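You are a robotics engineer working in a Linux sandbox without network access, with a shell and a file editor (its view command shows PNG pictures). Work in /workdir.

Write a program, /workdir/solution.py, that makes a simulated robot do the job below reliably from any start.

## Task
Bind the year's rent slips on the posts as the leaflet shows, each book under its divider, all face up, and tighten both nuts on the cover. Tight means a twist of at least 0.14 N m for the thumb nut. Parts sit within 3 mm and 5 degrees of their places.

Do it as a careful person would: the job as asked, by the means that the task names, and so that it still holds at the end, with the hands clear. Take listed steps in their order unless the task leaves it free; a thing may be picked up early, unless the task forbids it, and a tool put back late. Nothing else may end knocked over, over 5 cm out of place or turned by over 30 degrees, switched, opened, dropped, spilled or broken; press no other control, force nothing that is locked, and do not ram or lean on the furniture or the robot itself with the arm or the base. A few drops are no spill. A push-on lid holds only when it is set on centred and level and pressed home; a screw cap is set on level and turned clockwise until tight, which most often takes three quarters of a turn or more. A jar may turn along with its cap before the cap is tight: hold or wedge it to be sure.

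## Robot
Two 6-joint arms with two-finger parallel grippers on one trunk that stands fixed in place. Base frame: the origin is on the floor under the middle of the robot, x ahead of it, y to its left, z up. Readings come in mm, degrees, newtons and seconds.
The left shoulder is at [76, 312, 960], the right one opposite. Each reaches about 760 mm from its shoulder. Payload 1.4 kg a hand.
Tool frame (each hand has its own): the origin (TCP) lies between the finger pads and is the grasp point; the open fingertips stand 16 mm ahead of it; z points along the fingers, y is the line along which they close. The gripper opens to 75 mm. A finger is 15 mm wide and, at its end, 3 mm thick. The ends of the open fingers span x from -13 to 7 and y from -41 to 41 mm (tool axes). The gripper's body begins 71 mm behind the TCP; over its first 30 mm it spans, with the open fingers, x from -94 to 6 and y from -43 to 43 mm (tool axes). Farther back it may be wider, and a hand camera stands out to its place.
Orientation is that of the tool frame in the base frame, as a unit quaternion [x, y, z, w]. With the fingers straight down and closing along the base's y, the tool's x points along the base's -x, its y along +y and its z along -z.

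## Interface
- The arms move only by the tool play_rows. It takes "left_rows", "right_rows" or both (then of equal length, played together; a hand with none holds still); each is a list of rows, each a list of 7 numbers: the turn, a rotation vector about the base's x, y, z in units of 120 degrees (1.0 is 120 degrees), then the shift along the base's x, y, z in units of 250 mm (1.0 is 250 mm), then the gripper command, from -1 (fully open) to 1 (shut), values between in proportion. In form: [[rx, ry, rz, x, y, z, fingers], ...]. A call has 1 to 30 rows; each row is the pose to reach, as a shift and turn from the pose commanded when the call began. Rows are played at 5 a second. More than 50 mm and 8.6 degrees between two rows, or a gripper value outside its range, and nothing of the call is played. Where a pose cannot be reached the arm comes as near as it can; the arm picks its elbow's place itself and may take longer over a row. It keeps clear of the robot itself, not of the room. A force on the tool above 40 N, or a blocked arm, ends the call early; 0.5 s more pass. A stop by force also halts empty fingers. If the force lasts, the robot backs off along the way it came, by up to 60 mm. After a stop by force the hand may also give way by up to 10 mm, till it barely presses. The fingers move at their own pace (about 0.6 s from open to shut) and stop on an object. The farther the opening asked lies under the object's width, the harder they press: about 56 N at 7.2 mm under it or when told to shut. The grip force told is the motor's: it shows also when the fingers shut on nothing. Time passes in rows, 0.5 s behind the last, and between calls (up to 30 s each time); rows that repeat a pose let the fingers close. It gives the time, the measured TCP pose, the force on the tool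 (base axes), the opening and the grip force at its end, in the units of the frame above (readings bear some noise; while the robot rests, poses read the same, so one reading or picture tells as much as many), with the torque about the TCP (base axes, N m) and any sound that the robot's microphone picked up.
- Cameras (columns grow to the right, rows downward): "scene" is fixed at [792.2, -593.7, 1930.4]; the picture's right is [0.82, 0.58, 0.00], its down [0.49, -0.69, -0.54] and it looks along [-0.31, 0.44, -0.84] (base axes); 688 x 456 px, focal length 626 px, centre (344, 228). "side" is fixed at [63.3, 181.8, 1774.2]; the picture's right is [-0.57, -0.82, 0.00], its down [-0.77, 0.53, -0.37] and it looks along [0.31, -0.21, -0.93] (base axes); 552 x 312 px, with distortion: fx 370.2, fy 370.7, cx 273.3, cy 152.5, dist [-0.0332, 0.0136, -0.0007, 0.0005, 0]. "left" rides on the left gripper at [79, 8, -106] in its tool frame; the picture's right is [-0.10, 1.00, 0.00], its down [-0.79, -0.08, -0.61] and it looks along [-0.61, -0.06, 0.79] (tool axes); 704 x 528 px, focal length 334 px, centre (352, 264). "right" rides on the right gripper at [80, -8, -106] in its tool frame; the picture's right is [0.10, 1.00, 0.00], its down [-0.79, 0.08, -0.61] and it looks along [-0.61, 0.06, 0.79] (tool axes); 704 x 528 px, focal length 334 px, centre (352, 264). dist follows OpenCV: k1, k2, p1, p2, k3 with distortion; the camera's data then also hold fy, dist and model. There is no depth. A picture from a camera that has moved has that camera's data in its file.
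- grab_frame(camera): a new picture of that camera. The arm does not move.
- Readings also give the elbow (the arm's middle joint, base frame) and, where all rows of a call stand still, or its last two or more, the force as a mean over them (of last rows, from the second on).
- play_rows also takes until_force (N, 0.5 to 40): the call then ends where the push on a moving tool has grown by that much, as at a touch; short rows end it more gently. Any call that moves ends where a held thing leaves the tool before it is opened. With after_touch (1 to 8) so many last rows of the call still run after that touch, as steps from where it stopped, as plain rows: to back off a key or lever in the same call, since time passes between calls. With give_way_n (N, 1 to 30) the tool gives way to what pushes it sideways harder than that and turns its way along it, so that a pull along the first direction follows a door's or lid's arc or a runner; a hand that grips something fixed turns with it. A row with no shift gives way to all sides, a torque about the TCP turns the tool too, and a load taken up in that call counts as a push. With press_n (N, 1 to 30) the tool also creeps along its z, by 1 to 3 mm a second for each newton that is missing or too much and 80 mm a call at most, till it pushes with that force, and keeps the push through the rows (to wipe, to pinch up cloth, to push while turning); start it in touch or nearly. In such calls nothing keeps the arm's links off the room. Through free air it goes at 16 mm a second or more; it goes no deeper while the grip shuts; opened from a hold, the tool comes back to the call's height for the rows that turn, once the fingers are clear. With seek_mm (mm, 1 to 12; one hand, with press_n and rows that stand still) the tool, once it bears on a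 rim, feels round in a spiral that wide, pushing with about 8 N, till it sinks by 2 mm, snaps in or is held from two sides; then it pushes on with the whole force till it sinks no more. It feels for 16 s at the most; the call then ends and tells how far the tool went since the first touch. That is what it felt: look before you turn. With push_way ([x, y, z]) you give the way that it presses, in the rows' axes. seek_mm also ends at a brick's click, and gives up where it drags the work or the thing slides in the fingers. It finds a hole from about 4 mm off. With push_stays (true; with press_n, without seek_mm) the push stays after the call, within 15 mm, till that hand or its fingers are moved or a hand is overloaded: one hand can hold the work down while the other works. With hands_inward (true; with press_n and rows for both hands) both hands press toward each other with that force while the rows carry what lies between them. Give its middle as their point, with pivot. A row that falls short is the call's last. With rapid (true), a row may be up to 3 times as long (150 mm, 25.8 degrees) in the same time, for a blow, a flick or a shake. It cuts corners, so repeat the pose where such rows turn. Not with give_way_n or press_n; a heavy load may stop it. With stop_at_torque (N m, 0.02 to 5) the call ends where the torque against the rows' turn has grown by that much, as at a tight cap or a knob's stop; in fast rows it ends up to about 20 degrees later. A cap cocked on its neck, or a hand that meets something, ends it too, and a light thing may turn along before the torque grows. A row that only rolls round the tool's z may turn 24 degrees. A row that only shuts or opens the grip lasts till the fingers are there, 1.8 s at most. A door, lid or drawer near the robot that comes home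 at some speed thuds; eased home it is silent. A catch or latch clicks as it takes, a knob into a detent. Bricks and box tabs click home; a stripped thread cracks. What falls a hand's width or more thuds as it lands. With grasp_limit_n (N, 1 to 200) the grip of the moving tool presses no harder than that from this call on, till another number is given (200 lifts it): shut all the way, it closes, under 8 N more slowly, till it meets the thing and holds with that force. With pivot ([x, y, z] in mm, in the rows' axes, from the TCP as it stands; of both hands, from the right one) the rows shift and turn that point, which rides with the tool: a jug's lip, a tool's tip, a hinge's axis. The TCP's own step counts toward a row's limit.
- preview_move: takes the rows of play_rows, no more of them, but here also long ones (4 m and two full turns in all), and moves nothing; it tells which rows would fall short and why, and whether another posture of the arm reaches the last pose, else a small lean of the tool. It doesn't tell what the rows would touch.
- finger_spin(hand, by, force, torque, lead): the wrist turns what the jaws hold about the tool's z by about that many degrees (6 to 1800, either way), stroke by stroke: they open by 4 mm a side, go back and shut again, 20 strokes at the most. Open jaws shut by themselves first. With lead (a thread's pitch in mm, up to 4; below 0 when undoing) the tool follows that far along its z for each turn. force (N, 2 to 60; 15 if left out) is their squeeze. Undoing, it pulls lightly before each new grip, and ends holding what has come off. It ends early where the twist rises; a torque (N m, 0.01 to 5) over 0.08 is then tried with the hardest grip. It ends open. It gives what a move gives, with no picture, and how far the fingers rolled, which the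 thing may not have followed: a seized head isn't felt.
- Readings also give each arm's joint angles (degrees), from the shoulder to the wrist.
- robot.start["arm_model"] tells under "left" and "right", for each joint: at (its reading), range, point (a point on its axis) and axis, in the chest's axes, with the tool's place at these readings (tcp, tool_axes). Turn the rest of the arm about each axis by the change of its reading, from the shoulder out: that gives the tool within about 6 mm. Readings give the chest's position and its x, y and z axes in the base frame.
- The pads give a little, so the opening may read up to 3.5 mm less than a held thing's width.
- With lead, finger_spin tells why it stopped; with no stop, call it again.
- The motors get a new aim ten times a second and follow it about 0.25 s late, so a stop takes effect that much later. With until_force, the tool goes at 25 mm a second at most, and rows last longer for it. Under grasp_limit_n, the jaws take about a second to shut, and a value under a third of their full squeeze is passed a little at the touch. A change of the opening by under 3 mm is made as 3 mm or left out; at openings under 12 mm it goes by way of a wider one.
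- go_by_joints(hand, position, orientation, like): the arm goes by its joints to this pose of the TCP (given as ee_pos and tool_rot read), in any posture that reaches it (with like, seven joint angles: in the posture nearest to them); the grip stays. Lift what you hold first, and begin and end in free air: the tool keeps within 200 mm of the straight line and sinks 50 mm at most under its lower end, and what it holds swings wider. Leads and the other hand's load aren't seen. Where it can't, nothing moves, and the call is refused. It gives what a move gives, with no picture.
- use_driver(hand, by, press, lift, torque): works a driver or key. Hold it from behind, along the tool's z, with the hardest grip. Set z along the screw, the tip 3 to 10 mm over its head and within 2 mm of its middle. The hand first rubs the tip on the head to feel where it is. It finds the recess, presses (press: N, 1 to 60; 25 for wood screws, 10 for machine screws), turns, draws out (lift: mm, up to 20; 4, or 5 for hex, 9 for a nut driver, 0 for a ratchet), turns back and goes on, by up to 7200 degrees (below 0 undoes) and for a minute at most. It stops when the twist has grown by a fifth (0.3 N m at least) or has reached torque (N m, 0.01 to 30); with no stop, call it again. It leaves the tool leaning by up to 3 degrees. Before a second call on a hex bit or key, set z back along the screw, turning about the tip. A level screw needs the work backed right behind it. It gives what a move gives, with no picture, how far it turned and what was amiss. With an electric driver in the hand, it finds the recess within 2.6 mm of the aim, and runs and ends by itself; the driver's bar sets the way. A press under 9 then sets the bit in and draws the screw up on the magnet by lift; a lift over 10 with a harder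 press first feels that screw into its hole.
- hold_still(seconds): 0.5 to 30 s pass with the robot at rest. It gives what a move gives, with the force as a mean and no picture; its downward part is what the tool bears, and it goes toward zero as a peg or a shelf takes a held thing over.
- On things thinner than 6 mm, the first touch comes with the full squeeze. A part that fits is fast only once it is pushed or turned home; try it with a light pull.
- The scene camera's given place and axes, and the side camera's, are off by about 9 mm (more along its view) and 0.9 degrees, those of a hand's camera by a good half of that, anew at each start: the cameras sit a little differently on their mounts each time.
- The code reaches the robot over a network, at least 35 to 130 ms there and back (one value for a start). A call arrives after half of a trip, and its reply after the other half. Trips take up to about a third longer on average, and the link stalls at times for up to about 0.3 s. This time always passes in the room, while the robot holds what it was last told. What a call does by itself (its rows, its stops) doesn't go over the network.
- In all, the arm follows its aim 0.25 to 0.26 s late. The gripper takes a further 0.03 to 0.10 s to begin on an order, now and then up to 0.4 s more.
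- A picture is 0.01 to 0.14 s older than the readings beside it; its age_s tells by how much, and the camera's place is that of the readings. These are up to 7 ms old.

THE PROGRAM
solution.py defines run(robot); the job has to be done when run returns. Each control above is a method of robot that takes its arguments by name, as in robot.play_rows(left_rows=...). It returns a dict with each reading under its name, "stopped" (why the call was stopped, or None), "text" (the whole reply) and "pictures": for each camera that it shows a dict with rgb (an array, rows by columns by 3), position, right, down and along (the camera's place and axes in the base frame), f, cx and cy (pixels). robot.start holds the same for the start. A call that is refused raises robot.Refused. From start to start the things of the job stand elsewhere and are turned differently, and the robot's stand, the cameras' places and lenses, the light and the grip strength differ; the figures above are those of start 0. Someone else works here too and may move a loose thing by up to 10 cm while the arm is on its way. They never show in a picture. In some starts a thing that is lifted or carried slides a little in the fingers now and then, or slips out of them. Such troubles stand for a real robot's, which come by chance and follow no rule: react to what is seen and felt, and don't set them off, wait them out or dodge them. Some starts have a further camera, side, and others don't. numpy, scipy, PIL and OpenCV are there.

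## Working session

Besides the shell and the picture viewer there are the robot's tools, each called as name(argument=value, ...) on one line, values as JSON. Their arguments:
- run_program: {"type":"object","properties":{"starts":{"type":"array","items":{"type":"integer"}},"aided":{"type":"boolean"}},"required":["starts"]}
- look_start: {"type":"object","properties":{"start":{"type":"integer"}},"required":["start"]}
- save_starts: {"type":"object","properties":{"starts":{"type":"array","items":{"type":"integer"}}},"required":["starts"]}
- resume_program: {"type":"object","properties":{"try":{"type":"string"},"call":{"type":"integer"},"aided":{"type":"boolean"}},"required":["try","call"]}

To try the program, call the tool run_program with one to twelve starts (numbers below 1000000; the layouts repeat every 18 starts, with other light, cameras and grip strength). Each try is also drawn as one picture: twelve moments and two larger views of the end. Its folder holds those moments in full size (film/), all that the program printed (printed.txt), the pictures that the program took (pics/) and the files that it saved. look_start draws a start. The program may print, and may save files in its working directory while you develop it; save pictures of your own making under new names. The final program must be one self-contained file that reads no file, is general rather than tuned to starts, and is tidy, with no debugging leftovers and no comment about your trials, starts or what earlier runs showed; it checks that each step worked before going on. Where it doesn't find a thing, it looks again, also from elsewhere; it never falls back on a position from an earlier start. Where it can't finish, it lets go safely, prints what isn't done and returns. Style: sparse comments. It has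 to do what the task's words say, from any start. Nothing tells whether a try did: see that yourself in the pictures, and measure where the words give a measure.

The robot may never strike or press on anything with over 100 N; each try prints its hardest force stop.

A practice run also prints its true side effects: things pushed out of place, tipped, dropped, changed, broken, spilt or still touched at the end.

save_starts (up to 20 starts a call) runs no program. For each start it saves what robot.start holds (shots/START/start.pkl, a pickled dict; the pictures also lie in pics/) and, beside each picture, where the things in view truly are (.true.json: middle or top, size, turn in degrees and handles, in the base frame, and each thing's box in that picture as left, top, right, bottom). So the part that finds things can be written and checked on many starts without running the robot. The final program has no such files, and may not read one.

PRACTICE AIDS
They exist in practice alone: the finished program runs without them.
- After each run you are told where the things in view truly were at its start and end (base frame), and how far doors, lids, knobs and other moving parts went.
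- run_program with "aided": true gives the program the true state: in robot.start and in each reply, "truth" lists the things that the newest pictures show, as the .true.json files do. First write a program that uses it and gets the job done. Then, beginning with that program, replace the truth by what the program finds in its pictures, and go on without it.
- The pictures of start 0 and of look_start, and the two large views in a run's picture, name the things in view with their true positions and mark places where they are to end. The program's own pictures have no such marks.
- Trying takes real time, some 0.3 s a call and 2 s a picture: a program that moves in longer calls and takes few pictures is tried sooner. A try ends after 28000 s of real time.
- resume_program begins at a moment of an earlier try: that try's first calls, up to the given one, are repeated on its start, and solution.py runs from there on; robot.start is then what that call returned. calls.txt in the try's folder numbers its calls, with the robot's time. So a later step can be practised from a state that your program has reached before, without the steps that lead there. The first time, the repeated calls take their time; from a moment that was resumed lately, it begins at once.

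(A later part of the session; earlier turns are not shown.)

```bash
cd /workdir/dev; cat carry.py plates.py job.py dbg.py
```

```text
from desk import *


def tips_at(point, R):
    """The tool's pose that has the fingertips centred over a point and their lowest corner at its height."""
    tips = TIPS @ R.T
    return Pose(point - np.r_[tips[:, :2].mean(0), tips[:, 2].min()], R)


def opening_for(thing, grasp):
    """The fingers open wider where they close across a plate at a slant."""
    return OPEN if isinstance(thing, Plate) and abs(grasp.R[1, 1]) > .1 else thing.opening


def squared(thing, grasp):
    """A grasp as it is once the fingers have turned the thing square to their pads."""
    across = grasp.R[:, 1]
    square = unit(across * ([1, 0, 0] if isinstance(thing, Plate) else [1, 1, 0]))
    axis = np.cross(across, square)
    turned = grasp.turned(angle(across, square) * axis / max(norm(axis), 1e-9), grasp(TIPS.mean(0)))
    return turned.shifted(-square * (turned.p @ square))


def lift_to_clear(desk, thing, pose, most):
    """By how much a grasp must be raised for the fingers to stay off other things; None if by more than most."""
    P = pose(np.concatenate([gripper_points(gap) for gap in (thing.opening + 4, thing.width)]))
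    return next((h for h in np.arange(0, most + .1, 1.5) if not desk.blocked(P + h * UP, thing)), None)


def strain(hand, *poses):
    """A cost that grows as the arm nears its full stretch, where it moves less exactly."""
    if any(hand.slack(p) < 3 for p in poses):
        return np.inf
    return 100 / min(hand.arm.inverse(p)[1] for p in poses)


def pick(desk, hand, thing, grasp):
    """Takes a thing with the tool at grasp in its frame; gives False if it lies otherwise than planned."""
    planned = thing.pose
    desk.use(hand)
    hand.opening = OPEN
    hand.travel(hand.within_reach((planned @ grasp).shifted(70 * UP)), CLEAR)
    for height in (22, 0):
        fit = desk.observe(hand, [thing])
        log('over', thing.name, fit and fit.support(thing), (planned.inv @ thing.pose).p)
        if height and (not fit or fit.support(thing)[1] < .55):
            thing.pose = None
            return False
        far, turn = planned.gap(thing.pose)
        if far > 14 or turn > 8 or hand.slack(thing.pose @ grasp) < 0:
            hand.rise(CLEAR)
            return False
        hand.opening = opening_for(thing, grasp)
        hand.glide(hand.within_reach((thing.pose @ grasp).shifted(height * UP), 1), step=12 if height else 5)
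    near_floor = lift_to_clear(desk, thing, (thing.pose @ grasp).shifted(-1.5 * UP), 0) is None
    trim = -1.5 * near_floor * UP
    for attempt in range(5):
        fit = desk.observe(hand, [thing])
        if fit and fit.support(thing)[1] < .45:
            thing.pose = None
            raise Mishap(f'the {thing.name} moved under the fingers')
        goal = thing.pose @ grasp
        off = hand.pose.p - goal.p
        across = (off * [1, 1, 0]) @ goal.R[:, :2]
        log('pick', thing.name, across, off[2], near_floor, fit and fit.support(thing))
        if (np.abs(across) < thing.leeway).all() and -3.5 < off[2] < 2 - near_floor:
            break
        if attempt == 4:
            raise Mishap(f'the fingers did not get round the {thing.name}')
        trim = np.clip(trim - .7 * off, -6, 6)
        hand.glide(hand.pose.shifted(14 * UP), goal.shifted(trim + 12 * UP), goal.shifted(trim), step=5)
    if abs(hand.grip(0, grasp_limit_n=thing.squeeze) - thing.width) > .2 * thing.width:
        thing.pose = None
        raise Mishap(f'the grip on the {thing.name} failed')
    for rest in desk.rests:
        if thing in desk.plates and rest.give > 3 and norm(rest.pose.p[:2] - thing.pose.p[:2]) < 8:
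            rest.pose.p[:2], rest.give = thing.pose.p[:2], 1.
    hand.load, hand.held = thing, squared(thing, thing.pose.inv @ hand.pose).inv
    hand.glide(hand.within_reach(hand.pose.shifted(25 * UP)), step=8)
    desk.observe(hand)
    return True


def put_down(desk, hand, spot):
    """Lays the load down at a pose."""
    thing = hand.load
    hand.travel(hand.within_reach((spot @ hand.held.inv).shifted(25 * UP)), CLEAR)
    desk.observe(hand)
    hand.glide(hand.within_reach(spot @ hand.held.inv, 1), step=5)
    desk.observe(hand)
    hand.glide(hand.within_reach((spot @ hand.held.inv).shifted(-UP), 1), step=3)
    thing.pose, thing.give, thing.ways = hand.pose @ hand.held, 6., thing.askew
    thing.pose.p[2] = spot.p[2]
    hand.release()
    hand.rise(CLEAR)


class Descent:
    """Lowers a load along one line, always in the same way, so that what a look finds can be corrected.

    Heights are those of the load over the pose entry, at which its holes just meet the tips of the posts.
    """

    def __init__(self, desk, hand, entry, holes):
        self.desk, self.hand, self.entry, self.holes = desk, hand, entry, holes
        hand.travel(hand.within_reach(entry.shifted(28 * UP) @ hand.held.inv), CLEAR)
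        desk.observe(hand)
        if hand.slack(entry @ hand.held.inv) < 0:
            raise Mishap(f'the {hand.load.name} sits badly in the hand')
        self.line = hand.chain.forward(hand.joints(entry @ hand.held.inv))
        self.lead = FRICTION * np.where(self.q(-5) > self.q(5) - .02, 1, -1)
        self.z = (entry.inv @ hand.pose @ hand.held).p[2]
        self.off = self.miss = None

    def q(self, z):
        return self.hand.chain.inverse(self.line.shifted(z * UP))[0]

    def approach(self, z):
        back = self.q(20) - self.lead - .6 * np.sign(self.lead)
        way = [self.q(h) + self.lead for h in np.r_[19, np.linspace(15, z, 6)]]
        self.hand.run([self.q(max(self.z, 16)), back, back, self.q(21), *way])
        self.z = z

    def to(self, z, step=2.):
        """Goes on to height z; tells how far the hand stays above its aim."""
        lead = self.lead if z < self.z else self.lead * [1, -1, -1, -1, 1, 1]
        self.hand.run([self.q(h) + lead for h in np.linspace(self.z, z, int(abs(z - self.z) / step) + 2)[1:]])
        self.z = z
        return self.hand.read.p[2] - self.line.p[2] - z

    def look(self):
        """How far the load's holes are from the entry."""
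        self.desk.observe(self.hand)
        self.off = self.entry.inv @ self.hand.pose @ self.hand.held
        self.miss = self.off(self.holes) - self.holes
        log('z', round(self.z), self.miss.ravel(), rotvec(self.off.R))
        return self.miss

    def enter(self, sink):
        """Gets the holes over the posts by sink millimetres; after a miss it tries the likeliest spot that is left."""
        spots = grid(-3.5, 3.5, -3.5, 3.5, .25)[:, :2]

        def near(point, spread):
            return np.exp(-((spots - point) ** 2).sum(1) / (2 * spread ** 2))

        belief, toward = near(0, .9) + .1 * near(0, 2.), np.zeros(2)
        for attempt in range(20):
            self.approach(5)
            miss = self.look()
            turn = rotvec(self.off.R)
            centre = (self.hand.read @ self.hand.held)(self.holes.mean(0)) - self.z * UP
            if np.linalg.norm(miss[:, :2] - toward, axis=1).max() < 1. + .02 * attempt:
                self.to(self.z - miss[:, 2].max() - 7)
                if self.look()[:, 2].max() < -sink:
                    return
                belief *= 1 - .75 * near(miss[:, :2].mean(0), .8)
                toward = spots[belief.argmax()]
                self.to(10, 4)
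            shift = (miss.mean(0) - [*toward, 5]) * [1, 1, .6]
            gain = .7 if attempt else 1.
            self.line = self.line.turned(-gain * turn, centre).shifted(-gain * self.entry.R @ shift)
        raise Mishap(f'the {self.hand.load.name} did not go on')
from carry import *

DEPTH = {'book': 8., 'divider': 7., 'cover': 8.}


def plate_grasps(plate, rough):
    """Grasps across a plate's width, in its frame, easiest first; rough ones trade a firm seat for reach."""
    grasps = []
    for lean in (0, 3, 6, 9) if rough else (0, 3):
        for skew in range(-25, 26, 5) if rough else (0,):
            for pitch in range(-40, 21, 5):
                for along in (0, -14, 14):
                    effort = 5 * lean + 1.5 * abs(skew) + .4 * abs(pitch + 5) + 2.5 * max(-20 - pitch, 0) + .3 * abs(along)
                    grasps += [(effort, lean, flip + skew, pitch, along) for flip in (90, -90)]
    for effort, lean, yaw, pitch, along in sorted(grasps):
        yield effort, lean, tips_at([0, along, -DEPTH[plate.kind]], rot([0, -lean, 0]) @ facing(yaw, pitch))


def choose_grasp(desk, plate, start, goal, rough=False):
    """The cost, hand and grasp that take a plate most easily from start to goal."""
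    best = np.inf, None, None
    for effort, lean, grasp in plate_grasps(plate, rough):
        if effort > best[0]:
            break
        holds = [squared(plate, grasp)] + [grasp] * (not rough)
        for hand in desk.hands:
            cost = effort + 3 * (hand is not desk.working) + 1.5 * strain(hand, start @ grasp, (start @ grasp).shifted(25 * UP))
            if cost < best[0]:
                ends = [(goal @ g).shifted(h * UP) for g in holds for h in ((0, 25) if rough else (-50, 25))]
                cost += (1.5 if rough else 7) * strain(hand, *ends)
            if cost < best[0]:
                lift = lift_to_clear(desk, plate, start @ grasp, DEPTH[plate.kind] - 2.2 - .45 * lean)
                if lift is not None and cost + 3 * lift < best[0]:
                    best = cost + 3 * lift, hand, grasp.shifted(lift * UP)
    return best


def plate_spots(desk, plate):
    """Places to lay a plate for a while: free rests and, for a book, the bare board beside the binder."""
    beds = [r.pose for r in desk.free_rests]
    if plate.kind == 'book' and len(beds) < 3:
        beds += [desk.binder.pose @ Pose([-8, y, -BASE_THICK], rz(turn)) for y in (-120, 120) for turn in (90, -90)]
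    return [bed.shifted(plate.thick * UP) for bed in beds if not desk.blocked(bed(grid(-34, 34, -66, 66)) + UP, plate)]


def entry_pose(desk, thing):
    return desk.binder.pose @ Pose([0, 0, POST_HEIGHT + thing.thick])


def plan_plate(desk, plate):
    """The hand and grasp for a plate, and where to lay it first if the posts cannot be reached with that grasp."""
    entry = entry_pose(desk, plate)
    best = *choose_grasp(desk, plate, plate.pose, entry), None
    if best[0] > 50:
        onward = sorted(((choose_grasp(desk, plate, s, entry)[0], s) for s in plate_spots(desk, plate)), key=lambda o: o[0])
        for later, spot in onward:
            if later + 40 < best[0]:
                cost, hand, grasp = choose_grasp(desk, plate, plate.pose, spot, True)
                best = min(best, (40 + later + .3 * cost, hand, grasp, spot), key=lambda b: b[0])
    if best[1] is None:
        raise Unfinished(f'the {plate.name} is out of reach')
    log(plate.name, best[0], best[1].name, pr(best[2]), best[3] and best[3].p)
    return best[1:]


def seat_pose(desk, plate):
    return desk.binder.pose @ Pose([0, 0, sum(p.thick for p in desk.stack) + plate.thick])


def thread_plate(desk, hand, plate):
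    """Threads the held plate on the posts, lowers it and lets it drop the last bit."""
    way = Descent(desk, hand, entry_pose(desk, plate), HOLES)
    way.enter(1.5)
    seat = seat_pose(desk, plate)
    tips = hand.held.inv(np.concatenate([TIPS + [0, side * HALF[0], 0] for side in (-1, 1)]))[:, 2].min()
    stop = seat.p[2] - way.entry.p[2] + max(-tips - plate.thick, 0) + 1.5
    for _ in range(6):
        goal, lag = way.z - way.miss[:, 2].mean() + stop, 0
        while way.z > goal and lag < 9:
            lag = way.to(max(way.z - 16, goal), 2.5)
        if way.look()[:, 2].mean() < stop + 3.5:
            break
        if lag > 9:
            way.to(way.z + lag + 3)
            way.line = way.line.shifted(-2 * unit(way.miss.mean(0) * [1, 1, 0]))
            way.look()
    hand.release()
    plate.pose, plate.give, plate.ways = seat, 1., FLAT
    hand.rise(CLEAR + 10)


def seated(desk, hand, plate):
    """Checks that the plate lies flat on top of the stack, and adds it to the stack if so."""
    seat = seat_pose(desk, plate)
    plate.pose, plate.give, plate.ways = seat, 1., plate.askew
    desk.stack.append(plate)
    fit = desk.observe(hand, [plate])
    off = np.linalg.norm(plate.pose(plate.corners) - seat(plate.corners), axis=1).max()
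    log('placed', plate.name, fit and fit.support(plate), pr(seat.inv @ plate.pose), off)
    if fit and fit.support(plate)[1] > .6 and off < 4:
        plate.pose, plate.ways = Pose([*plate.pose.p[:2], seat.p[2]], rz(plate.pose.yaw)), FLAT
        return True
    desk.stack.pop()
    plate.pose = None
    return False


def stack_plate(desk, plate):
    """One attempt to get a plate on the stack, or a step nearer to it."""
    if plate.pose is None:
        desk.locate(plate)
        if norm(plate.pose.p - seat_pose(desk, plate).p) < 4:
            return seated(desk, desk.working, plate)
    hand, grasp, spot = plan_plate(desk, plate)
    if not pick(desk, hand, plate, grasp):
        return False
    if spot is not None:
        put_down(desk, hand, spot)
        return False
    thread_plate(desk, hand, plate)
    return seated(desk, hand, plate)
from nuts import *


def free_hands(desk):
    """Lays down what a hand still holds, and takes the hand up."""
    hand = desk.working
    if hand is None:
        return
    load = hand.load
    if load is not None and hand.gap > load.width - 12:
        if load in desk.plates:
            spots = plate_spots(desk, load)
        else:
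            spots = [resting(load, s, (hand.pose @ hand.held).R) for s in nut_spots(desk, load)]
        spot = min(spots, key=lambda s: strain(hand, s @ hand.held.inv) + norm(s.p - hand.pose.p) / 100, default=None)
        if spot is not None:
            try:
                return put_down(desk, hand, spot)
            except Mishap:
                pass
    if hand.load is not None:
        hand.load.pose = None
        hand.release()
    elif hand.opening == 0:
        hand.grip(min(hand.gap + 15, OPEN))
    hand.rise(CLEAR + 10)


def persist(desk, step, *args):
    """Repeats a step until it reports success."""
    for _ in range(10):
        try:
            if step(desk, *args):
                return
        except Mishap as mishap:
            print(f'Trying again: {mishap}.')
            free_hands(desk)
    raise Unfinished('a step kept failing')


def fasten(desk, nut, hole):
    post = desk.binder.pose(hole)
    if nut.pose is None or norm(nut.pose.p[:2] - post[:2]) > 3:
        if not set_nut(desk, nut, hole):
            return False
    return tighten(desk, nut)


def run(robot):
    robot = trace('robot', robot)
    desk, tight = trace('desk', Desk(robot)), 0
    try:
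        if desk.binder.pose is None:
            desk.survey()
        for plate in desk.plates[len(desk.stack):]:
            persist(desk, stack_plate, plate)
            trace('save', desk)
        for nut, hole in zip(desk.nuts, HOLES):
            persist(desk, fasten, nut, hole)
            trace('save', desk)
        for nut, hole in zip(desk.nuts, HOLES):
            persist(desk, fasten, nut, hole)
            tight += 1
    except (Unfinished, robot.Refused) as why:
        left = [f'stacking the {p.name}' for p in desk.plates[len(desk.stack):]] + [f'tightening {2 - tight} of the nuts']
        print(f'Stopped: {why}. Not done: {", ".join(left)}.')
        free_hands(desk)
    if desk.working is not None:
        desk.park(desk.working)
import pickle,sys,io,glob,re
np.set_printoptions(precision=1,suppress=True,linewidth=200,sign=' ')
CALLS=[0]; SEEN={}; RESUME=None; TRUTH=[None]
def pr(p): return '%s%s'%(p.p,rotvec(p.R))
class Proxy:
    def __init__(self,robot): self._r=robot; self.start=robot.start; self.Refused=robot.Refused
    def __getattr__(self,n):
        f=getattr(self._r,n)
        def g(**k):
            CALLS[0]+=1; r=f(**k); SEEN['t']=r.get('time',SEEN.get('t'))
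            if r.get('truth'): TRUTH[0]=r['truth']
            t=r['text']; i=t.find('sound')
            if i>=0: log('SOUND',t[i:i+60].split('\n')[0])
            x=[l for l in t.split('\n') if l.strip() and not re.match(r'(time|left_|right_|chest|camera|age_s)',l)]
            if x and n!='grab_frame': log('TEXT',' '.join(x)[:260])
            return r
        return g
class _P(pickle.Pickler):
    def persistent_id(self,o):
        if isinstance(o,Proxy): return 'robot'
        if isinstance(o,(View,Fit)): return 'none'
        if isinstance(o,type) and globals().get(o.__name__) is o and o.__module__==__name__: return 'class:'+o.__name__
def save(obj,name):
    with open(name+'.pkl','wb') as f: _P(f).dump((CALLS[0],obj))
def restore(robot,run,name):
    class U(pickle.Unpickler):
        def persistent_load(self,i): return robot if i=='robot' else None if i=='none' else globals()[i[6:]]
    CALLS[0],obj=U(open(glob.glob('/workdir/runs/%s*/%s.pkl'%(run,name))[0],'rb')).load()
    return obj
def trace(tag,x):
    if tag=='robot': SEEN['robot']=Proxy(x); return SEEN['robot']
    if tag=='desk' and RESUME: return restore(SEEN['robot'],*RESUME)
    if tag=='save': save(x,'at%03d'%CALLS[0]); log('SAVED t=%.0f'%SEEN['t'])
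    SEEN[tag]=x; return x
def snap(view,fits):
    im=np.clip(view.img,0,255).astype('u1')[...,::-1].copy()
    im[view.hidden>0]=(im[view.hidden>0]*.85+np.array([25,0,0])).astype('u1')
    for f in fits:
      if f is not None and len(f.points):
        for (u,v),g in zip(view.pixel(f.cam.inv(f.points)),f.good): cv2.circle(im,(int(u*8),int(v*8)),6,(255,255,0) if g else (255,0,255),-1,cv2.LINE_AA,3)
    cv2.imwrite('d%03d.jpg'%CALLS[0],im)
_observe=Desk.observe
def observe(self,hand,*a,**k):
    SEEN['inhand']=None
    r=_observe(self,hand,*a,**k); f,g=SEEN['fit'],SEEN['inhand']; snap(hand.view,(f,g)); save(self,'state%03d'%CALLS[0])
    log('  see n=%d sh=%.2f err=%s'%(f.count,f.share,str(hand.error)+('' if r else ' FAIL')),'' if g is None else 'held %.2f %s'%(g.share,pr(hand.held)))
    return r
Desk.observe=observe
def log(*a):
    with open('log.txt','a') as f: print(CALLS[0],*['%.2f'%x if isinstance(x,float) else '(%d %.2f)'%x if isinstance(x,tuple) else x for x in a],file=f)
```

```bash
cd /workdir/dev; cat nuts.py parts.py
```

```text
from plates import *

TIGHT = .36
SLIDES_ON = 4.5


def nut_grasp(pose, yaw, pitch):
    """The tool's pose with the fingertips a little past the middle of the disc of a nut at pose."""
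    return tips_at(pose(Nut.middle) - (3 if pose.tilt < 20 else 6) * UP, facing(yaw, pitch))


def stroke(hand, top, pitch):
    """The first and last yaw of the longest clockwise turn that a hand can make round a nut."""
    best, run = [], []
    for yaw in hand.heading(top.p) + np.arange(120, -121, -6):
        pose = nut_grasp(top, yaw, pitch)
        fits = hand.slack(pose) > 7 and hand.slack(pose.shifted(12 * UP)) > 5
        run = run + [yaw] if fits else []
        best = max(best, run, key=len)
    return (best[0], best[-1]) if best else (0., 0.)


def turner(desk, top):
    """The hand and pitch that turn a nut at this place best."""
    def worth(option):
        first, last = stroke(option[0], top, option[1])
        return min(first - last, 200) - 2.5 * abs(option[1] + 15) + 10 * (option[0] is desk.working)
    return max(((hand, pitch) for hand in desk.hands for pitch in range(-15, -36, -5)), key=worth)


def resting(nut, point, R):
    """The pose of a nut that is turned by R and touches a level surface, its middle over a point of it."""
    return Pose(point - np.r_[(R @ nut.middle)[:2], (nut.corners @ R[2]).min()], R)


def find_nut(desk, nut):
    """Looks at a nut from close by, and takes its distance from the surface that it lies on."""
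    desk.locate(nut)
    eye, middle, R = desk.working.camera.p, nut.pose(nut.middle), nut.pose.R
    if abs(R[2, 2]) > .95:
        R = np.eye(3) if R[2, 2] > 0 else DOWN
    floor = BOARD_Z if (np.abs(desk.board.pose.inv(middle)[:2]) < [160, 330]).all() else TABLE_Z
    height = resting(nut, floor * UP, R)(nut.middle)[2]
    if middle[2] < height + 5 or not desk.blocked(np.array([[*middle[:2], floor + 1]]), nut):
        middle = eye + (middle - eye) * (height - eye[2]) / (middle[2] - eye[2])
    nut.pose, nut.ways = Pose(middle - R @ nut.middle, R), nut.level


def nut_spots(desk, nut):
    """Free points on the half of the board that is nearer to the robot."""
    spots = desk.board.pose([(x, y, 0) for x in (-108, -54, 0) for y in (157, -157, 79, -79, 235, -235)])
    return [s for s in spots if not desk.blocked(s + grid(-24, 24, -24, 24) + UP, nut)]


def nut_takes(desk, nut, hand, pitch):
    """The costs, yaws and poses of the tool with which a hand can take a nut at a pitch."""
    axis = nut.pose.R[:, 2]
    for yaw in range(-180, 180, 10) if abs(axis[2]) > .95 else bearing(axis) + np.array([0, 180, -15, 15, 165, 195]):
        pose = nut_grasp(nut.pose, yaw, pitch)
        cost = 1.5 * strain(hand, pose, pose.shifted(25 * UP)) + 40 * abs(axis @ pose.R[:, 1])
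        lift = lift_to_clear(desk, nut, pose, 3 * (nut.pose.tilt > 20)) if cost < np.inf else None
        if lift is not None:
            pose = pose.shifted(lift * UP)
            tight = sum(lift_to_clear(desk, nut, pose.shifted([x, y, 0]), 0) is None for x in (-4, 4) for y in (-4, 4))
            yield cost + 6 * tight, yaw, pose


def plan_nut(desk, nut, entry):
    """The cost, hand and grasp that take an upright nut to a post, and the nut's pose there."""
    best = np.inf, None, None, None
    for hand in desk.hands:
        for pitch in sorted(range(-40, 11, 5), key=lambda p: abs(p + 12)):
            end, end_yaw = min((7 * strain(hand, pose, pose.shifted(25 * UP)) + abs(turn) / 13, hand.heading(entry.p) + turn)
                               for turn in range(-90, 91, 15) for pose in [nut_grasp(entry, hand.heading(entry.p) + turn, pitch)])
            effort = end + .6 * abs(pitch + 12) + 1.5 * max(-25 - pitch, 0) + 5 * (hand is not desk.working)
            for cost, yaw, pose in nut_takes(desk, nut, hand, pitch) if effort < best[0] else ():
                cost += effort + abs(wrap(yaw - end_yaw)) / 30
                if cost < best[0]:
                    best = cost, hand, nut.pose.inv @ pose, Pose(entry.p, rz(end_yaw - yaw) @ nut.pose.R)
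    return best


def tumble_cost(tilt):
    """A nut that is let go at a tilt falls upright, or comes to stand on its rim, or stays on its head."""
    return .3 * tilt if tilt < 50 else 100 + 3 * abs(tilt - 90) if tilt < 106 else 220 + .3 * (180 - tilt)


def nut_drop(desk, nut, hand, pitch):
    """The cost, the point and the tool's orientation with which a hand best lets a nut go at a pitch."""
    options = []
    for spot in nut_spots(desk, nut):
        for yaw in range(-120, 121, 30) if norm(spot - nut.pose.p) > 30 else ():
            pose = tips_at(spot + 3 * UP, facing(yaw, pitch))
            cost = 3 * strain(hand, pose, pose.shifted(25 * UP)) + abs(yaw) / 10 + norm(spot - desk.binder.pose.p) / 20
            options.append((cost, spot, pose))
    for cost, spot, pose in sorted(options, key=lambda o: o[0]):
        if cost < np.inf and lift_to_clear(desk, nut, pose.shifted(-2 * UP), 0) is not None:
            return cost, spot, pose.R
    return np.inf, None, None


def shift_nut(desk, nut):
    """Moves a nut to a handy place, and on the way tips it as far toward upright as the wrist allows."""
    best, pitches = (np.inf,), range(-42, 39, 8)
    for hand in desk.hands:
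        takes = [(cost + .1 * abs(pitch + 10), pose) for pitch in pitches for cost, _, pose in nut_takes(desk, nut, hand, pitch)]
        for pitch in pitches if takes else ():
            tool = facing(0, pitch)
            cost, pose = min(((cost + tumble_cost(angle(tool @ pose.R.T @ nut.pose.R[:, 2], UP)), pose)
                              for cost, pose in takes), key=lambda t: t[0])
            if cost < best[0]:
                drop, spot, R = nut_drop(desk, nut, hand, pitch)
                best = min(best, (cost + drop + .1 * abs(pitch + 10), hand, pose, spot, R), key=lambda b: b[0])
    if best[0] == np.inf:
        raise Unfinished('a nut is out of reach')
    _, hand, pose, spot, R = best
    log('shift', best[0], hand.name, pr(pose), spot, angle(R @ pose.R.T @ nut.pose.R[:, 2], UP))
    if pick(desk, hand, nut, nut.pose.inv @ pose):
        goal = resting(nut, spot, R @ hand.held.R)
        put_down(desk, hand, goal.shifted((lift_to_clear(desk, nut, goal @ hand.held.inv, 6) or 0) * UP))


def set_nut(desk, nut, hole):
    """One attempt to get a nut on a post, or a step nearer to it."""
    find_nut(desk, nut)
    entry = entry_pose(desk, nut) @ Pose(hole)
    cost, hand, grasp, goal = plan_nut(desk, nut, entry) if nut.pose.tilt < 1 else [np.inf] * 4
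    if cost > 100:
        shift_nut(desk, nut)
        return False
    log('nut', cost, hand.name, pr(grasp))
    if not pick(desk, hand, nut, grasp):
        return False
    way = Descent(desk, hand, goal, np.zeros((1, 3)))
    way.enter(2.5)
    hand.release()
    nut.pose, nut.give, nut.ways = entry.shifted(-SLIDES_ON * UP), 1., np.array([.1, .1, .3, 0, 0, 0])
    hand.glide(hand.pose.shifted(18 * UP), step=8)
    return True


class Wrench:
    """Turns a nut on its post, stroke by stroke."""

    def __init__(self, desk, nut):
        self.desk, self.nut = desk, nut
        self.hand, self.pitch = turner(desk, nut.pose)
        self.first, self.last = stroke(self.hand, nut.pose, self.pitch)
        self.yaw, self.trim = self.first - 24, np.zeros(3)
        log('wrench', self.hand.name, self.pitch, self.first, self.last)
        if self.first - self.last < 40:
            raise Unfinished('a post is out of reach')
        arrived = desk.working is self.hand and norm(self.hand.pose.p - nut.pose.p) < 40
        desk.use(self.hand)
        self.hand.opening = nut.opening
        self.hand.travel(self.pose(self.yaw, 14), nut.pose.p[2] + 18 if arrived else CLEAR + 10)
        desk.observe(self.hand)

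    def pose(self, yaw, height=0.):
        return nut_grasp(self.nut.pose, yaw, self.pitch).shifted(self.trim + height * UP)

    @property
    def gap(self):
        """How far the nut still is from the cover."""
        return self.nut.pose.p[2] - self.nut.thick - self.desk.stack[-1].pose.p[2]

    def take(self):
        """Swings back with open fingers and grips the nut anew."""
        hand, nut = self.hand, self.nut
        for attempt in range(6):
            yaws = np.linspace(self.yaw, self.first - 8, int((self.first - self.yaw) / 20) + 2)
            poses = [self.pose(yaw, 9) for yaw in yaws] + [self.pose(self.first - 1.2 * h, h) for h in (5, 3, 1.5, 0)]
            hand.follow([hand.joints(p) for p in poses], rapid=True)
            before = hand.pose.p
            fit = self.desk.observe(hand, [nut])
            if fit and fit.support(nut)[1] < .4:
                nut.pose = None
                raise Mishap('a nut came off its post')
            goal = nut_grasp(nut.pose, self.first, self.pitch)
            off = hand.pose.p - goal.p
            across = (off * [1, 1, 0]) @ goal.R[:, :2]
            log('take', across, off[2], self.gap, fit and fit.support(nut), self.trim)
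            self.trim = np.clip(self.trim - .7 * (before - goal.p), -8, 8)
            self.yaw = self.first - 24
            if (np.abs(across) < [2.5, 2 + .3 * attempt]).all() and abs(off[2]) < 2.5:
                self.yaw, self.start = self.first, hand.pose.shifted(-across[1] * goal.R[:, 1])
                return
        raise Mishap('the fingers did not get round a nut')

    def turn(self, to, step, **options):
        """Turns on to a yaw; gives the twist that is then felt."""
        yaws = np.linspace(self.yaw, to, int((self.yaw - to) / step) + 2)[1:]
        poses = [self.start.turned([0, 0, yaw - self.first], self.nut.pose.p).shifted((yaw - self.first) / 360 * UP)
                 for yaw in yaws]
        self.hand.follow([self.hand.joints(p) for p in poses], **options)
        self.yaw = self.first + wrap((self.hand.pose @ self.start.inv).yaw + 150) - 150
        log('turn', self.yaw, self.hand.gap, self.hand.reply[self.hand.name + '_torque'], self.hand.reply[self.hand.name + '_wrist_force'])
        return self.hand.reply[self.hand.name + '_torque'][2]

    def run_down(self):
        """One light stroke; tells whether it met resistance."""
        self.take()
        self.hand.grip(0, grasp_limit_n=26)
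        self.turn(self.last, 12, rapid=True, stop_at_torque=.15)
        stopped = self.hand.reply['stopped']
        self.hand.grip(self.nut.opening)
        self.nut.pose = self.nut.pose.shifted(-min((self.first - self.yaw) / 360, max(self.gap, 0)) * UP)
        return bool(stopped)

    def snug(self):
        """Turns in small steps with a hard grip; tells whether the twist showed the nut to be tight."""
        self.take()
        self.hand.grip(0, grasp_limit_n=45)
        twists = [0.]
        while min(twists[-2:]) < TIGHT and self.yaw > max(self.last, self.first - 70) + 6 and self.hand.gap > 15:
            twists.append(self.turn(self.yaw - 6, 3))
        self.hand.grip(self.nut.opening)
        return min(twists[-2:]) >= TIGHT and self.gap < 1.5


def tighten(desk, nut):
    wrench = Wrench(desk, nut)
    for _ in range(int(8 * 360 / (wrench.first - wrench.last)) + 3):
        if wrench.run_down() and wrench.gap < 2 and wrench.snug():
            wrench.hand.rise(CLEAR + 10)
            return True
    raise Mishap('a nut did not come tight')
from vis import *

TABLE_Z, BOARD_Z, RAISE, BASE_THICK, POST_HEIGHT = 730., 745., 8., 6., 59.
HALF = np.array([27., 63.])
HOLES = np.array([[16., -40, 0], [16., 40, 0]])
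THICK = {'book': 8., 'divider': 3., 'cover': 5.}
COLOURS = ('yellow', 'green', 'blue', 'red')
LABELS = {'book': (-22.3, 4.3, -55.6, 55.6), 'cover': (-19.3, 3.3, -35., 35.)}


def grid(x0, x1, y0, y1, step=6.):
    xs, ys = (np.linspace(a, b, max(2, int((b - a) / step) + 1)) for a, b in ((x0, x1), (y0, y1)))
    return np.array([(x, y, 0) for x in xs for y in ys])


def block(x, y, a, b, low, high):
    return (x - a, y - b, low), (x + a, y + b, high)


def fence(x, y):
    return np.concatenate([e.P for e in Edges.box(None, -x, x, -y, y, step=8.)])


def cutout(shade, x0, x1, y0, y1):
    return [Edges(shade, e.P, e.T, -e.N) for e in Edges.box(shade, x0, x1, y0, y1, z=.35)]


class Plate(Thing):
    """A book, a divider or the cover; its frame lies in the middle of its top, the holes toward +x."""
    width, opening, squeeze = 54., 68., 35.
    leeway = np.array([5., 4.])
    askew, level = np.array([1., 1., .7, .7, .7, .4]), FLAT
    attitudes = [rotvec(rot(slant) @ rz(turn)) for turn in (0, 180)
                 for slant in ((0, 0, 0), (40, 0, 0), (-40, 0, 0), (0, 25, 0), (0, -25, 0))]

    def __init__(self, kind, shade):
        self.kind, self.shade, self.thick = kind, shade, THICK[kind]
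        x, y = HALF
        edges = Edges.box(shade, -x, x, -y, y, self.thick)
        face = grid(3 - x, x - 3, 3 - y, y - 3)
        looks = [('wood', fence(x + 12, y + 16), .25), (shade, fence(x + 6, y + 6), -.15)]
        if kind == 'divider':
            a, end = -x + x / 2 * COLOURS.index(shade), edges[0]
            beside = (end.P[:, 0] < a - 1.5) | (end.P[:, 0] > a + x / 2 + 1.5)
            edges[0] = Edges(shade, end.P[beside], end.T[beside], end.N[beside], self.thick)
            edges.append(Edges.line(shade, (a, -y - 10), (a + x / 2, -y - 10), self.thick))
            looks += [(shade, face, .85), ('paper', face, -.3), (shade, grid(a + 4, a + 10, -y - 7, -y - 3), .05)]
        else:
            x0, x1, y0, y1 = LABELS[kind]
            label = grid(x0 + 2, x1 - 2, y0 + 2, y1 - 2)
            rest = face[(face[:, 0] > x1 + 2) | (np.abs(face[:, 1]) > y1 + 4)]
            looks += [(shade, rest, .55), ('paper', label, .35), (shade, label, -.2)]
            edges += cutout(shade, *LABELS[kind])
        if kind == 'book':
            for i in (0, 2, 3):
                edges[i].drop = 0 * edges[i].drop
        ends = (-y - 10 * (kind == 'divider'), y)
        self.corners = np.array([(a, b, c) for a in (-x, x) for b in ends for c in (0, -self.thick)])
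        self.middle = -self.thick / 2 * UP
        body = Body(edges, [block(0, 0, x, y, -self.thick, 0)], looks)
        super().__init__(kind if kind == 'cover' else f'{shade} {kind}', body)

    def likeness(self, view, cam, pose):
        """How well the holes suit a pose, against the one turned halfway round."""
        holes, across = (view.at(view.mask(self.shade), view.pixel(cam.inv(pose(P)))).mean() for P in (HOLES, -HOLES))
        return 1 + .1 * (across - holes) * (self.kind == 'divider')


class Disc(Body):
    """A nut's look from any side: its outline, and the end of its bore that faces the eye."""

    def outline(self, eye):
        rays = unit(self.P - eye)
        across = np.linalg.svd(rays.mean(0)[None])[2][1:]
        P = self.P[cv2.convexHull(np.float32(100 * rays @ across.T), returnPoints=False).ravel()]
        steep = unit(eye)[2]
        radius, z = (3.1, 0) if steep > 0 else (3.6, -Nut.thick)
        bore = Edges.ring('bore', radius, 16 * (abs(steep) > .35), z)
        return Edges(np.array(['brass'] * len(P) + ['bore'] * len(bore.P)), np.r_[P, bore.P],
                     np.r_[unit(np.roll(P, 1, 0) - np.roll(P, -1, 0)), bore.T], np.r_[unit(P - Nut.middle), bore.N])


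class Nut(Thing):
    """A thumb nut: a knurled disc on a collar; its frame lies in the middle of its top."""
    thick, disc = 12., 9.
    middle = -disc / 2 * UP
    width, opening, squeeze = 21.6, 36., 25.
    leeway = np.array([2.5, 4.])
    askew = np.array([1., 1., .7, 1.5, 1.5, 1.5])
    level = np.array([1., 1., 0, 0, 0, 0])
    attitudes = [(0, 0, 0), (180, 0, 0)] + [rz(a) @ [tilt, 0, 0] for tilt in (45, 90, 135) for a in range(0, 360, 45)]

    def __init__(self):
        r = self.width / 2
        rings = [Edges.ring('brass', radius, 48, z) for radius, z in ((r, 0), (r + .02, -3), (r + .02, -6), (r, -9))]
        rings.append(Edges.ring('brass', 7.4, 24, -self.thick))
        face = np.concatenate([Edges.ring(None, radius, 12).P for radius in (6, 8.5)])
        looks = [('brass', face, 1.), ('brass', Edges.ring(None, 20, 24).P, -1.)]
        body = Disc(rings, [block(0, 0, 10, 10, -self.thick, 0)], looks)
        self.corners = body.P[::4]
        super().__init__('nut', body, ways=self.level)

    def likeness(self, view, cam, pose):
        """How well the face that shows suits a pose: the top is plain, the other side has the collar's step."""
        steep = unit(pose.inv(cam.p))[2]
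        if abs(steep) < .35:
            return .9
        spokes = np.stack([Edges.ring(None, r, 24, -self.disc * (steep < 0)).P for r in np.linspace(5.4, 9, 9)], 1)
        shine = view.at(view.img, view.pixel(cam.inv(pose(spokes))))[..., :2].mean(2)
        stepped = np.clip((np.median(np.ptp(shine, axis=1) / (shine.mean(1) + 20)) - .06) / .08, 0, 1)
        return 1 - .6 * (stepped if steep > 0 else 1 - stepped)


def binder_body():
    """The base with its posts, and the cleats that hold it."""
    edges = Edges.box('dark', -29, 29, -65, 65, BASE_THICK) + cutout('dark', 8.7, 23, -55, 55)
    boxes = [block(0, 0, 29, 65, -BASE_THICK, 0)] + [block(x, y, 2.5, 2.5, 0, POST_HEIGHT) for x, y, _ in HOLES]
    cleats = [(x, y, 5.9, 9.9) for x in (-35.4, 35.4) for y in (-45, 45)] + [(0, y, 11.9, 5.9) for y in (-71.4, 71.4)]
    for x, y, a, b in cleats:
        outward = [x, y * (x == 0), 0]
        edges += [e for e in Edges.box('rib', x - a, x + a, y - b, y + b, 5, -1, 2.5) if e.N[0] @ outward >= 0]
        boxes.append(block(x, y, a, b, -BASE_THICK, -1))
    looks = [('dark', grid(-26, 5, -62, 62), .65), ('paper', grid(-20, 0, -30, 30), -.5),
             ('wood', fence(50, 86), .25), ('wood', grid(-26, 26, -62, 62), -.4), ('wood', fence(35, 71), .1)]
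    return Body(edges, boxes, looks)


def board_body():
    """The board with its end rails and pegs."""
    depth = BOARD_Z - TABLE_Z
    edges = [Edges.line('wood', (160 * s, -320 * s), (160 * s, 320 * s), depth, step=6) for s in (1, -1)]
    boxes = [block(0, 0, 158.5, 330, -depth, -.3)] + [block(0, y, 160, 4, 0, 8) for y in (-326, 326)]
    return Body(edges, boxes + [block(110, y, 2, 2, 0, 7) for y in (-45, -85)])


def rest_body():
    """The two ribs that a plate lies on."""
    return Body([e for y in (-53, 53) for e in Edges.box('rib', -23, 23, y - 4, y + 4, RAISE)],
                [block(0, y, 22, 3, -RAISE, -.3) for y in (-53, 53)],
                [('rib', np.concatenate([grid(-20, 20, y - 2, y + 2) for y in (-53, 53)]) - 3 * UP, .5)])


class Plan:
    """A picture laid flat on a level plane."""
    CORNER, STEP, SIZE = np.array([120., -620.]), 3., (230, 400)

    def __init__(self, view, cam, z):
        i, j = np.indices(self.SIZE)
        Q = cam.inv(np.dstack([self.CORNER[0] + self.STEP * i, self.CORNER[1] + self.STEP * j, z + 0 * i]))
        self.view, self.z = view, z
        self.uv = np.where(Q[..., 2:] > 20, view.pixel(Q), -9.)

    def mask(self, shade):
        return self.view.at(self.view.mask(shade) * (1 - self.view.hidden), self.uv)

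    def best(self, body, yaws, board=None):
        """The pose at which a body's looks match best, short of the leaflet, and how well (about 1 at best)."""
        masks = {shade: self.mask(shade) for shade, _, _ in body.looks}
        rows = None if board is None else int((board.p[0] + 175 - self.CORNER[0]) / self.STEP)
        top, half = (-np.inf, None), 36
        for yaw in yaws:
            kernels = {shade: np.zeros((2 * half + 1,) * 2, np.float32) for shade in masks}
            for shade, P, weight in body.looks:
                i, j, _ = (P @ rz(yaw).T / self.STEP + half).round().astype(int).T
                np.add.at(kernels[shade], (i, j), weight / len(P))
            score = sum(cv2.filter2D(masks[s], -1, kernels[s], borderType=cv2.BORDER_CONSTANT) for s in masks)
            score = cv2.GaussianBlur(score, (0, 0), .8)[:rows]
            if score.max() > top[0]:
                spot = self.CORNER + self.STEP * np.array(np.unravel_index(score.argmax(), score.shape))
                top = float(score.max()), Pose([*spot, self.z], rz(yaw))
        return top
```

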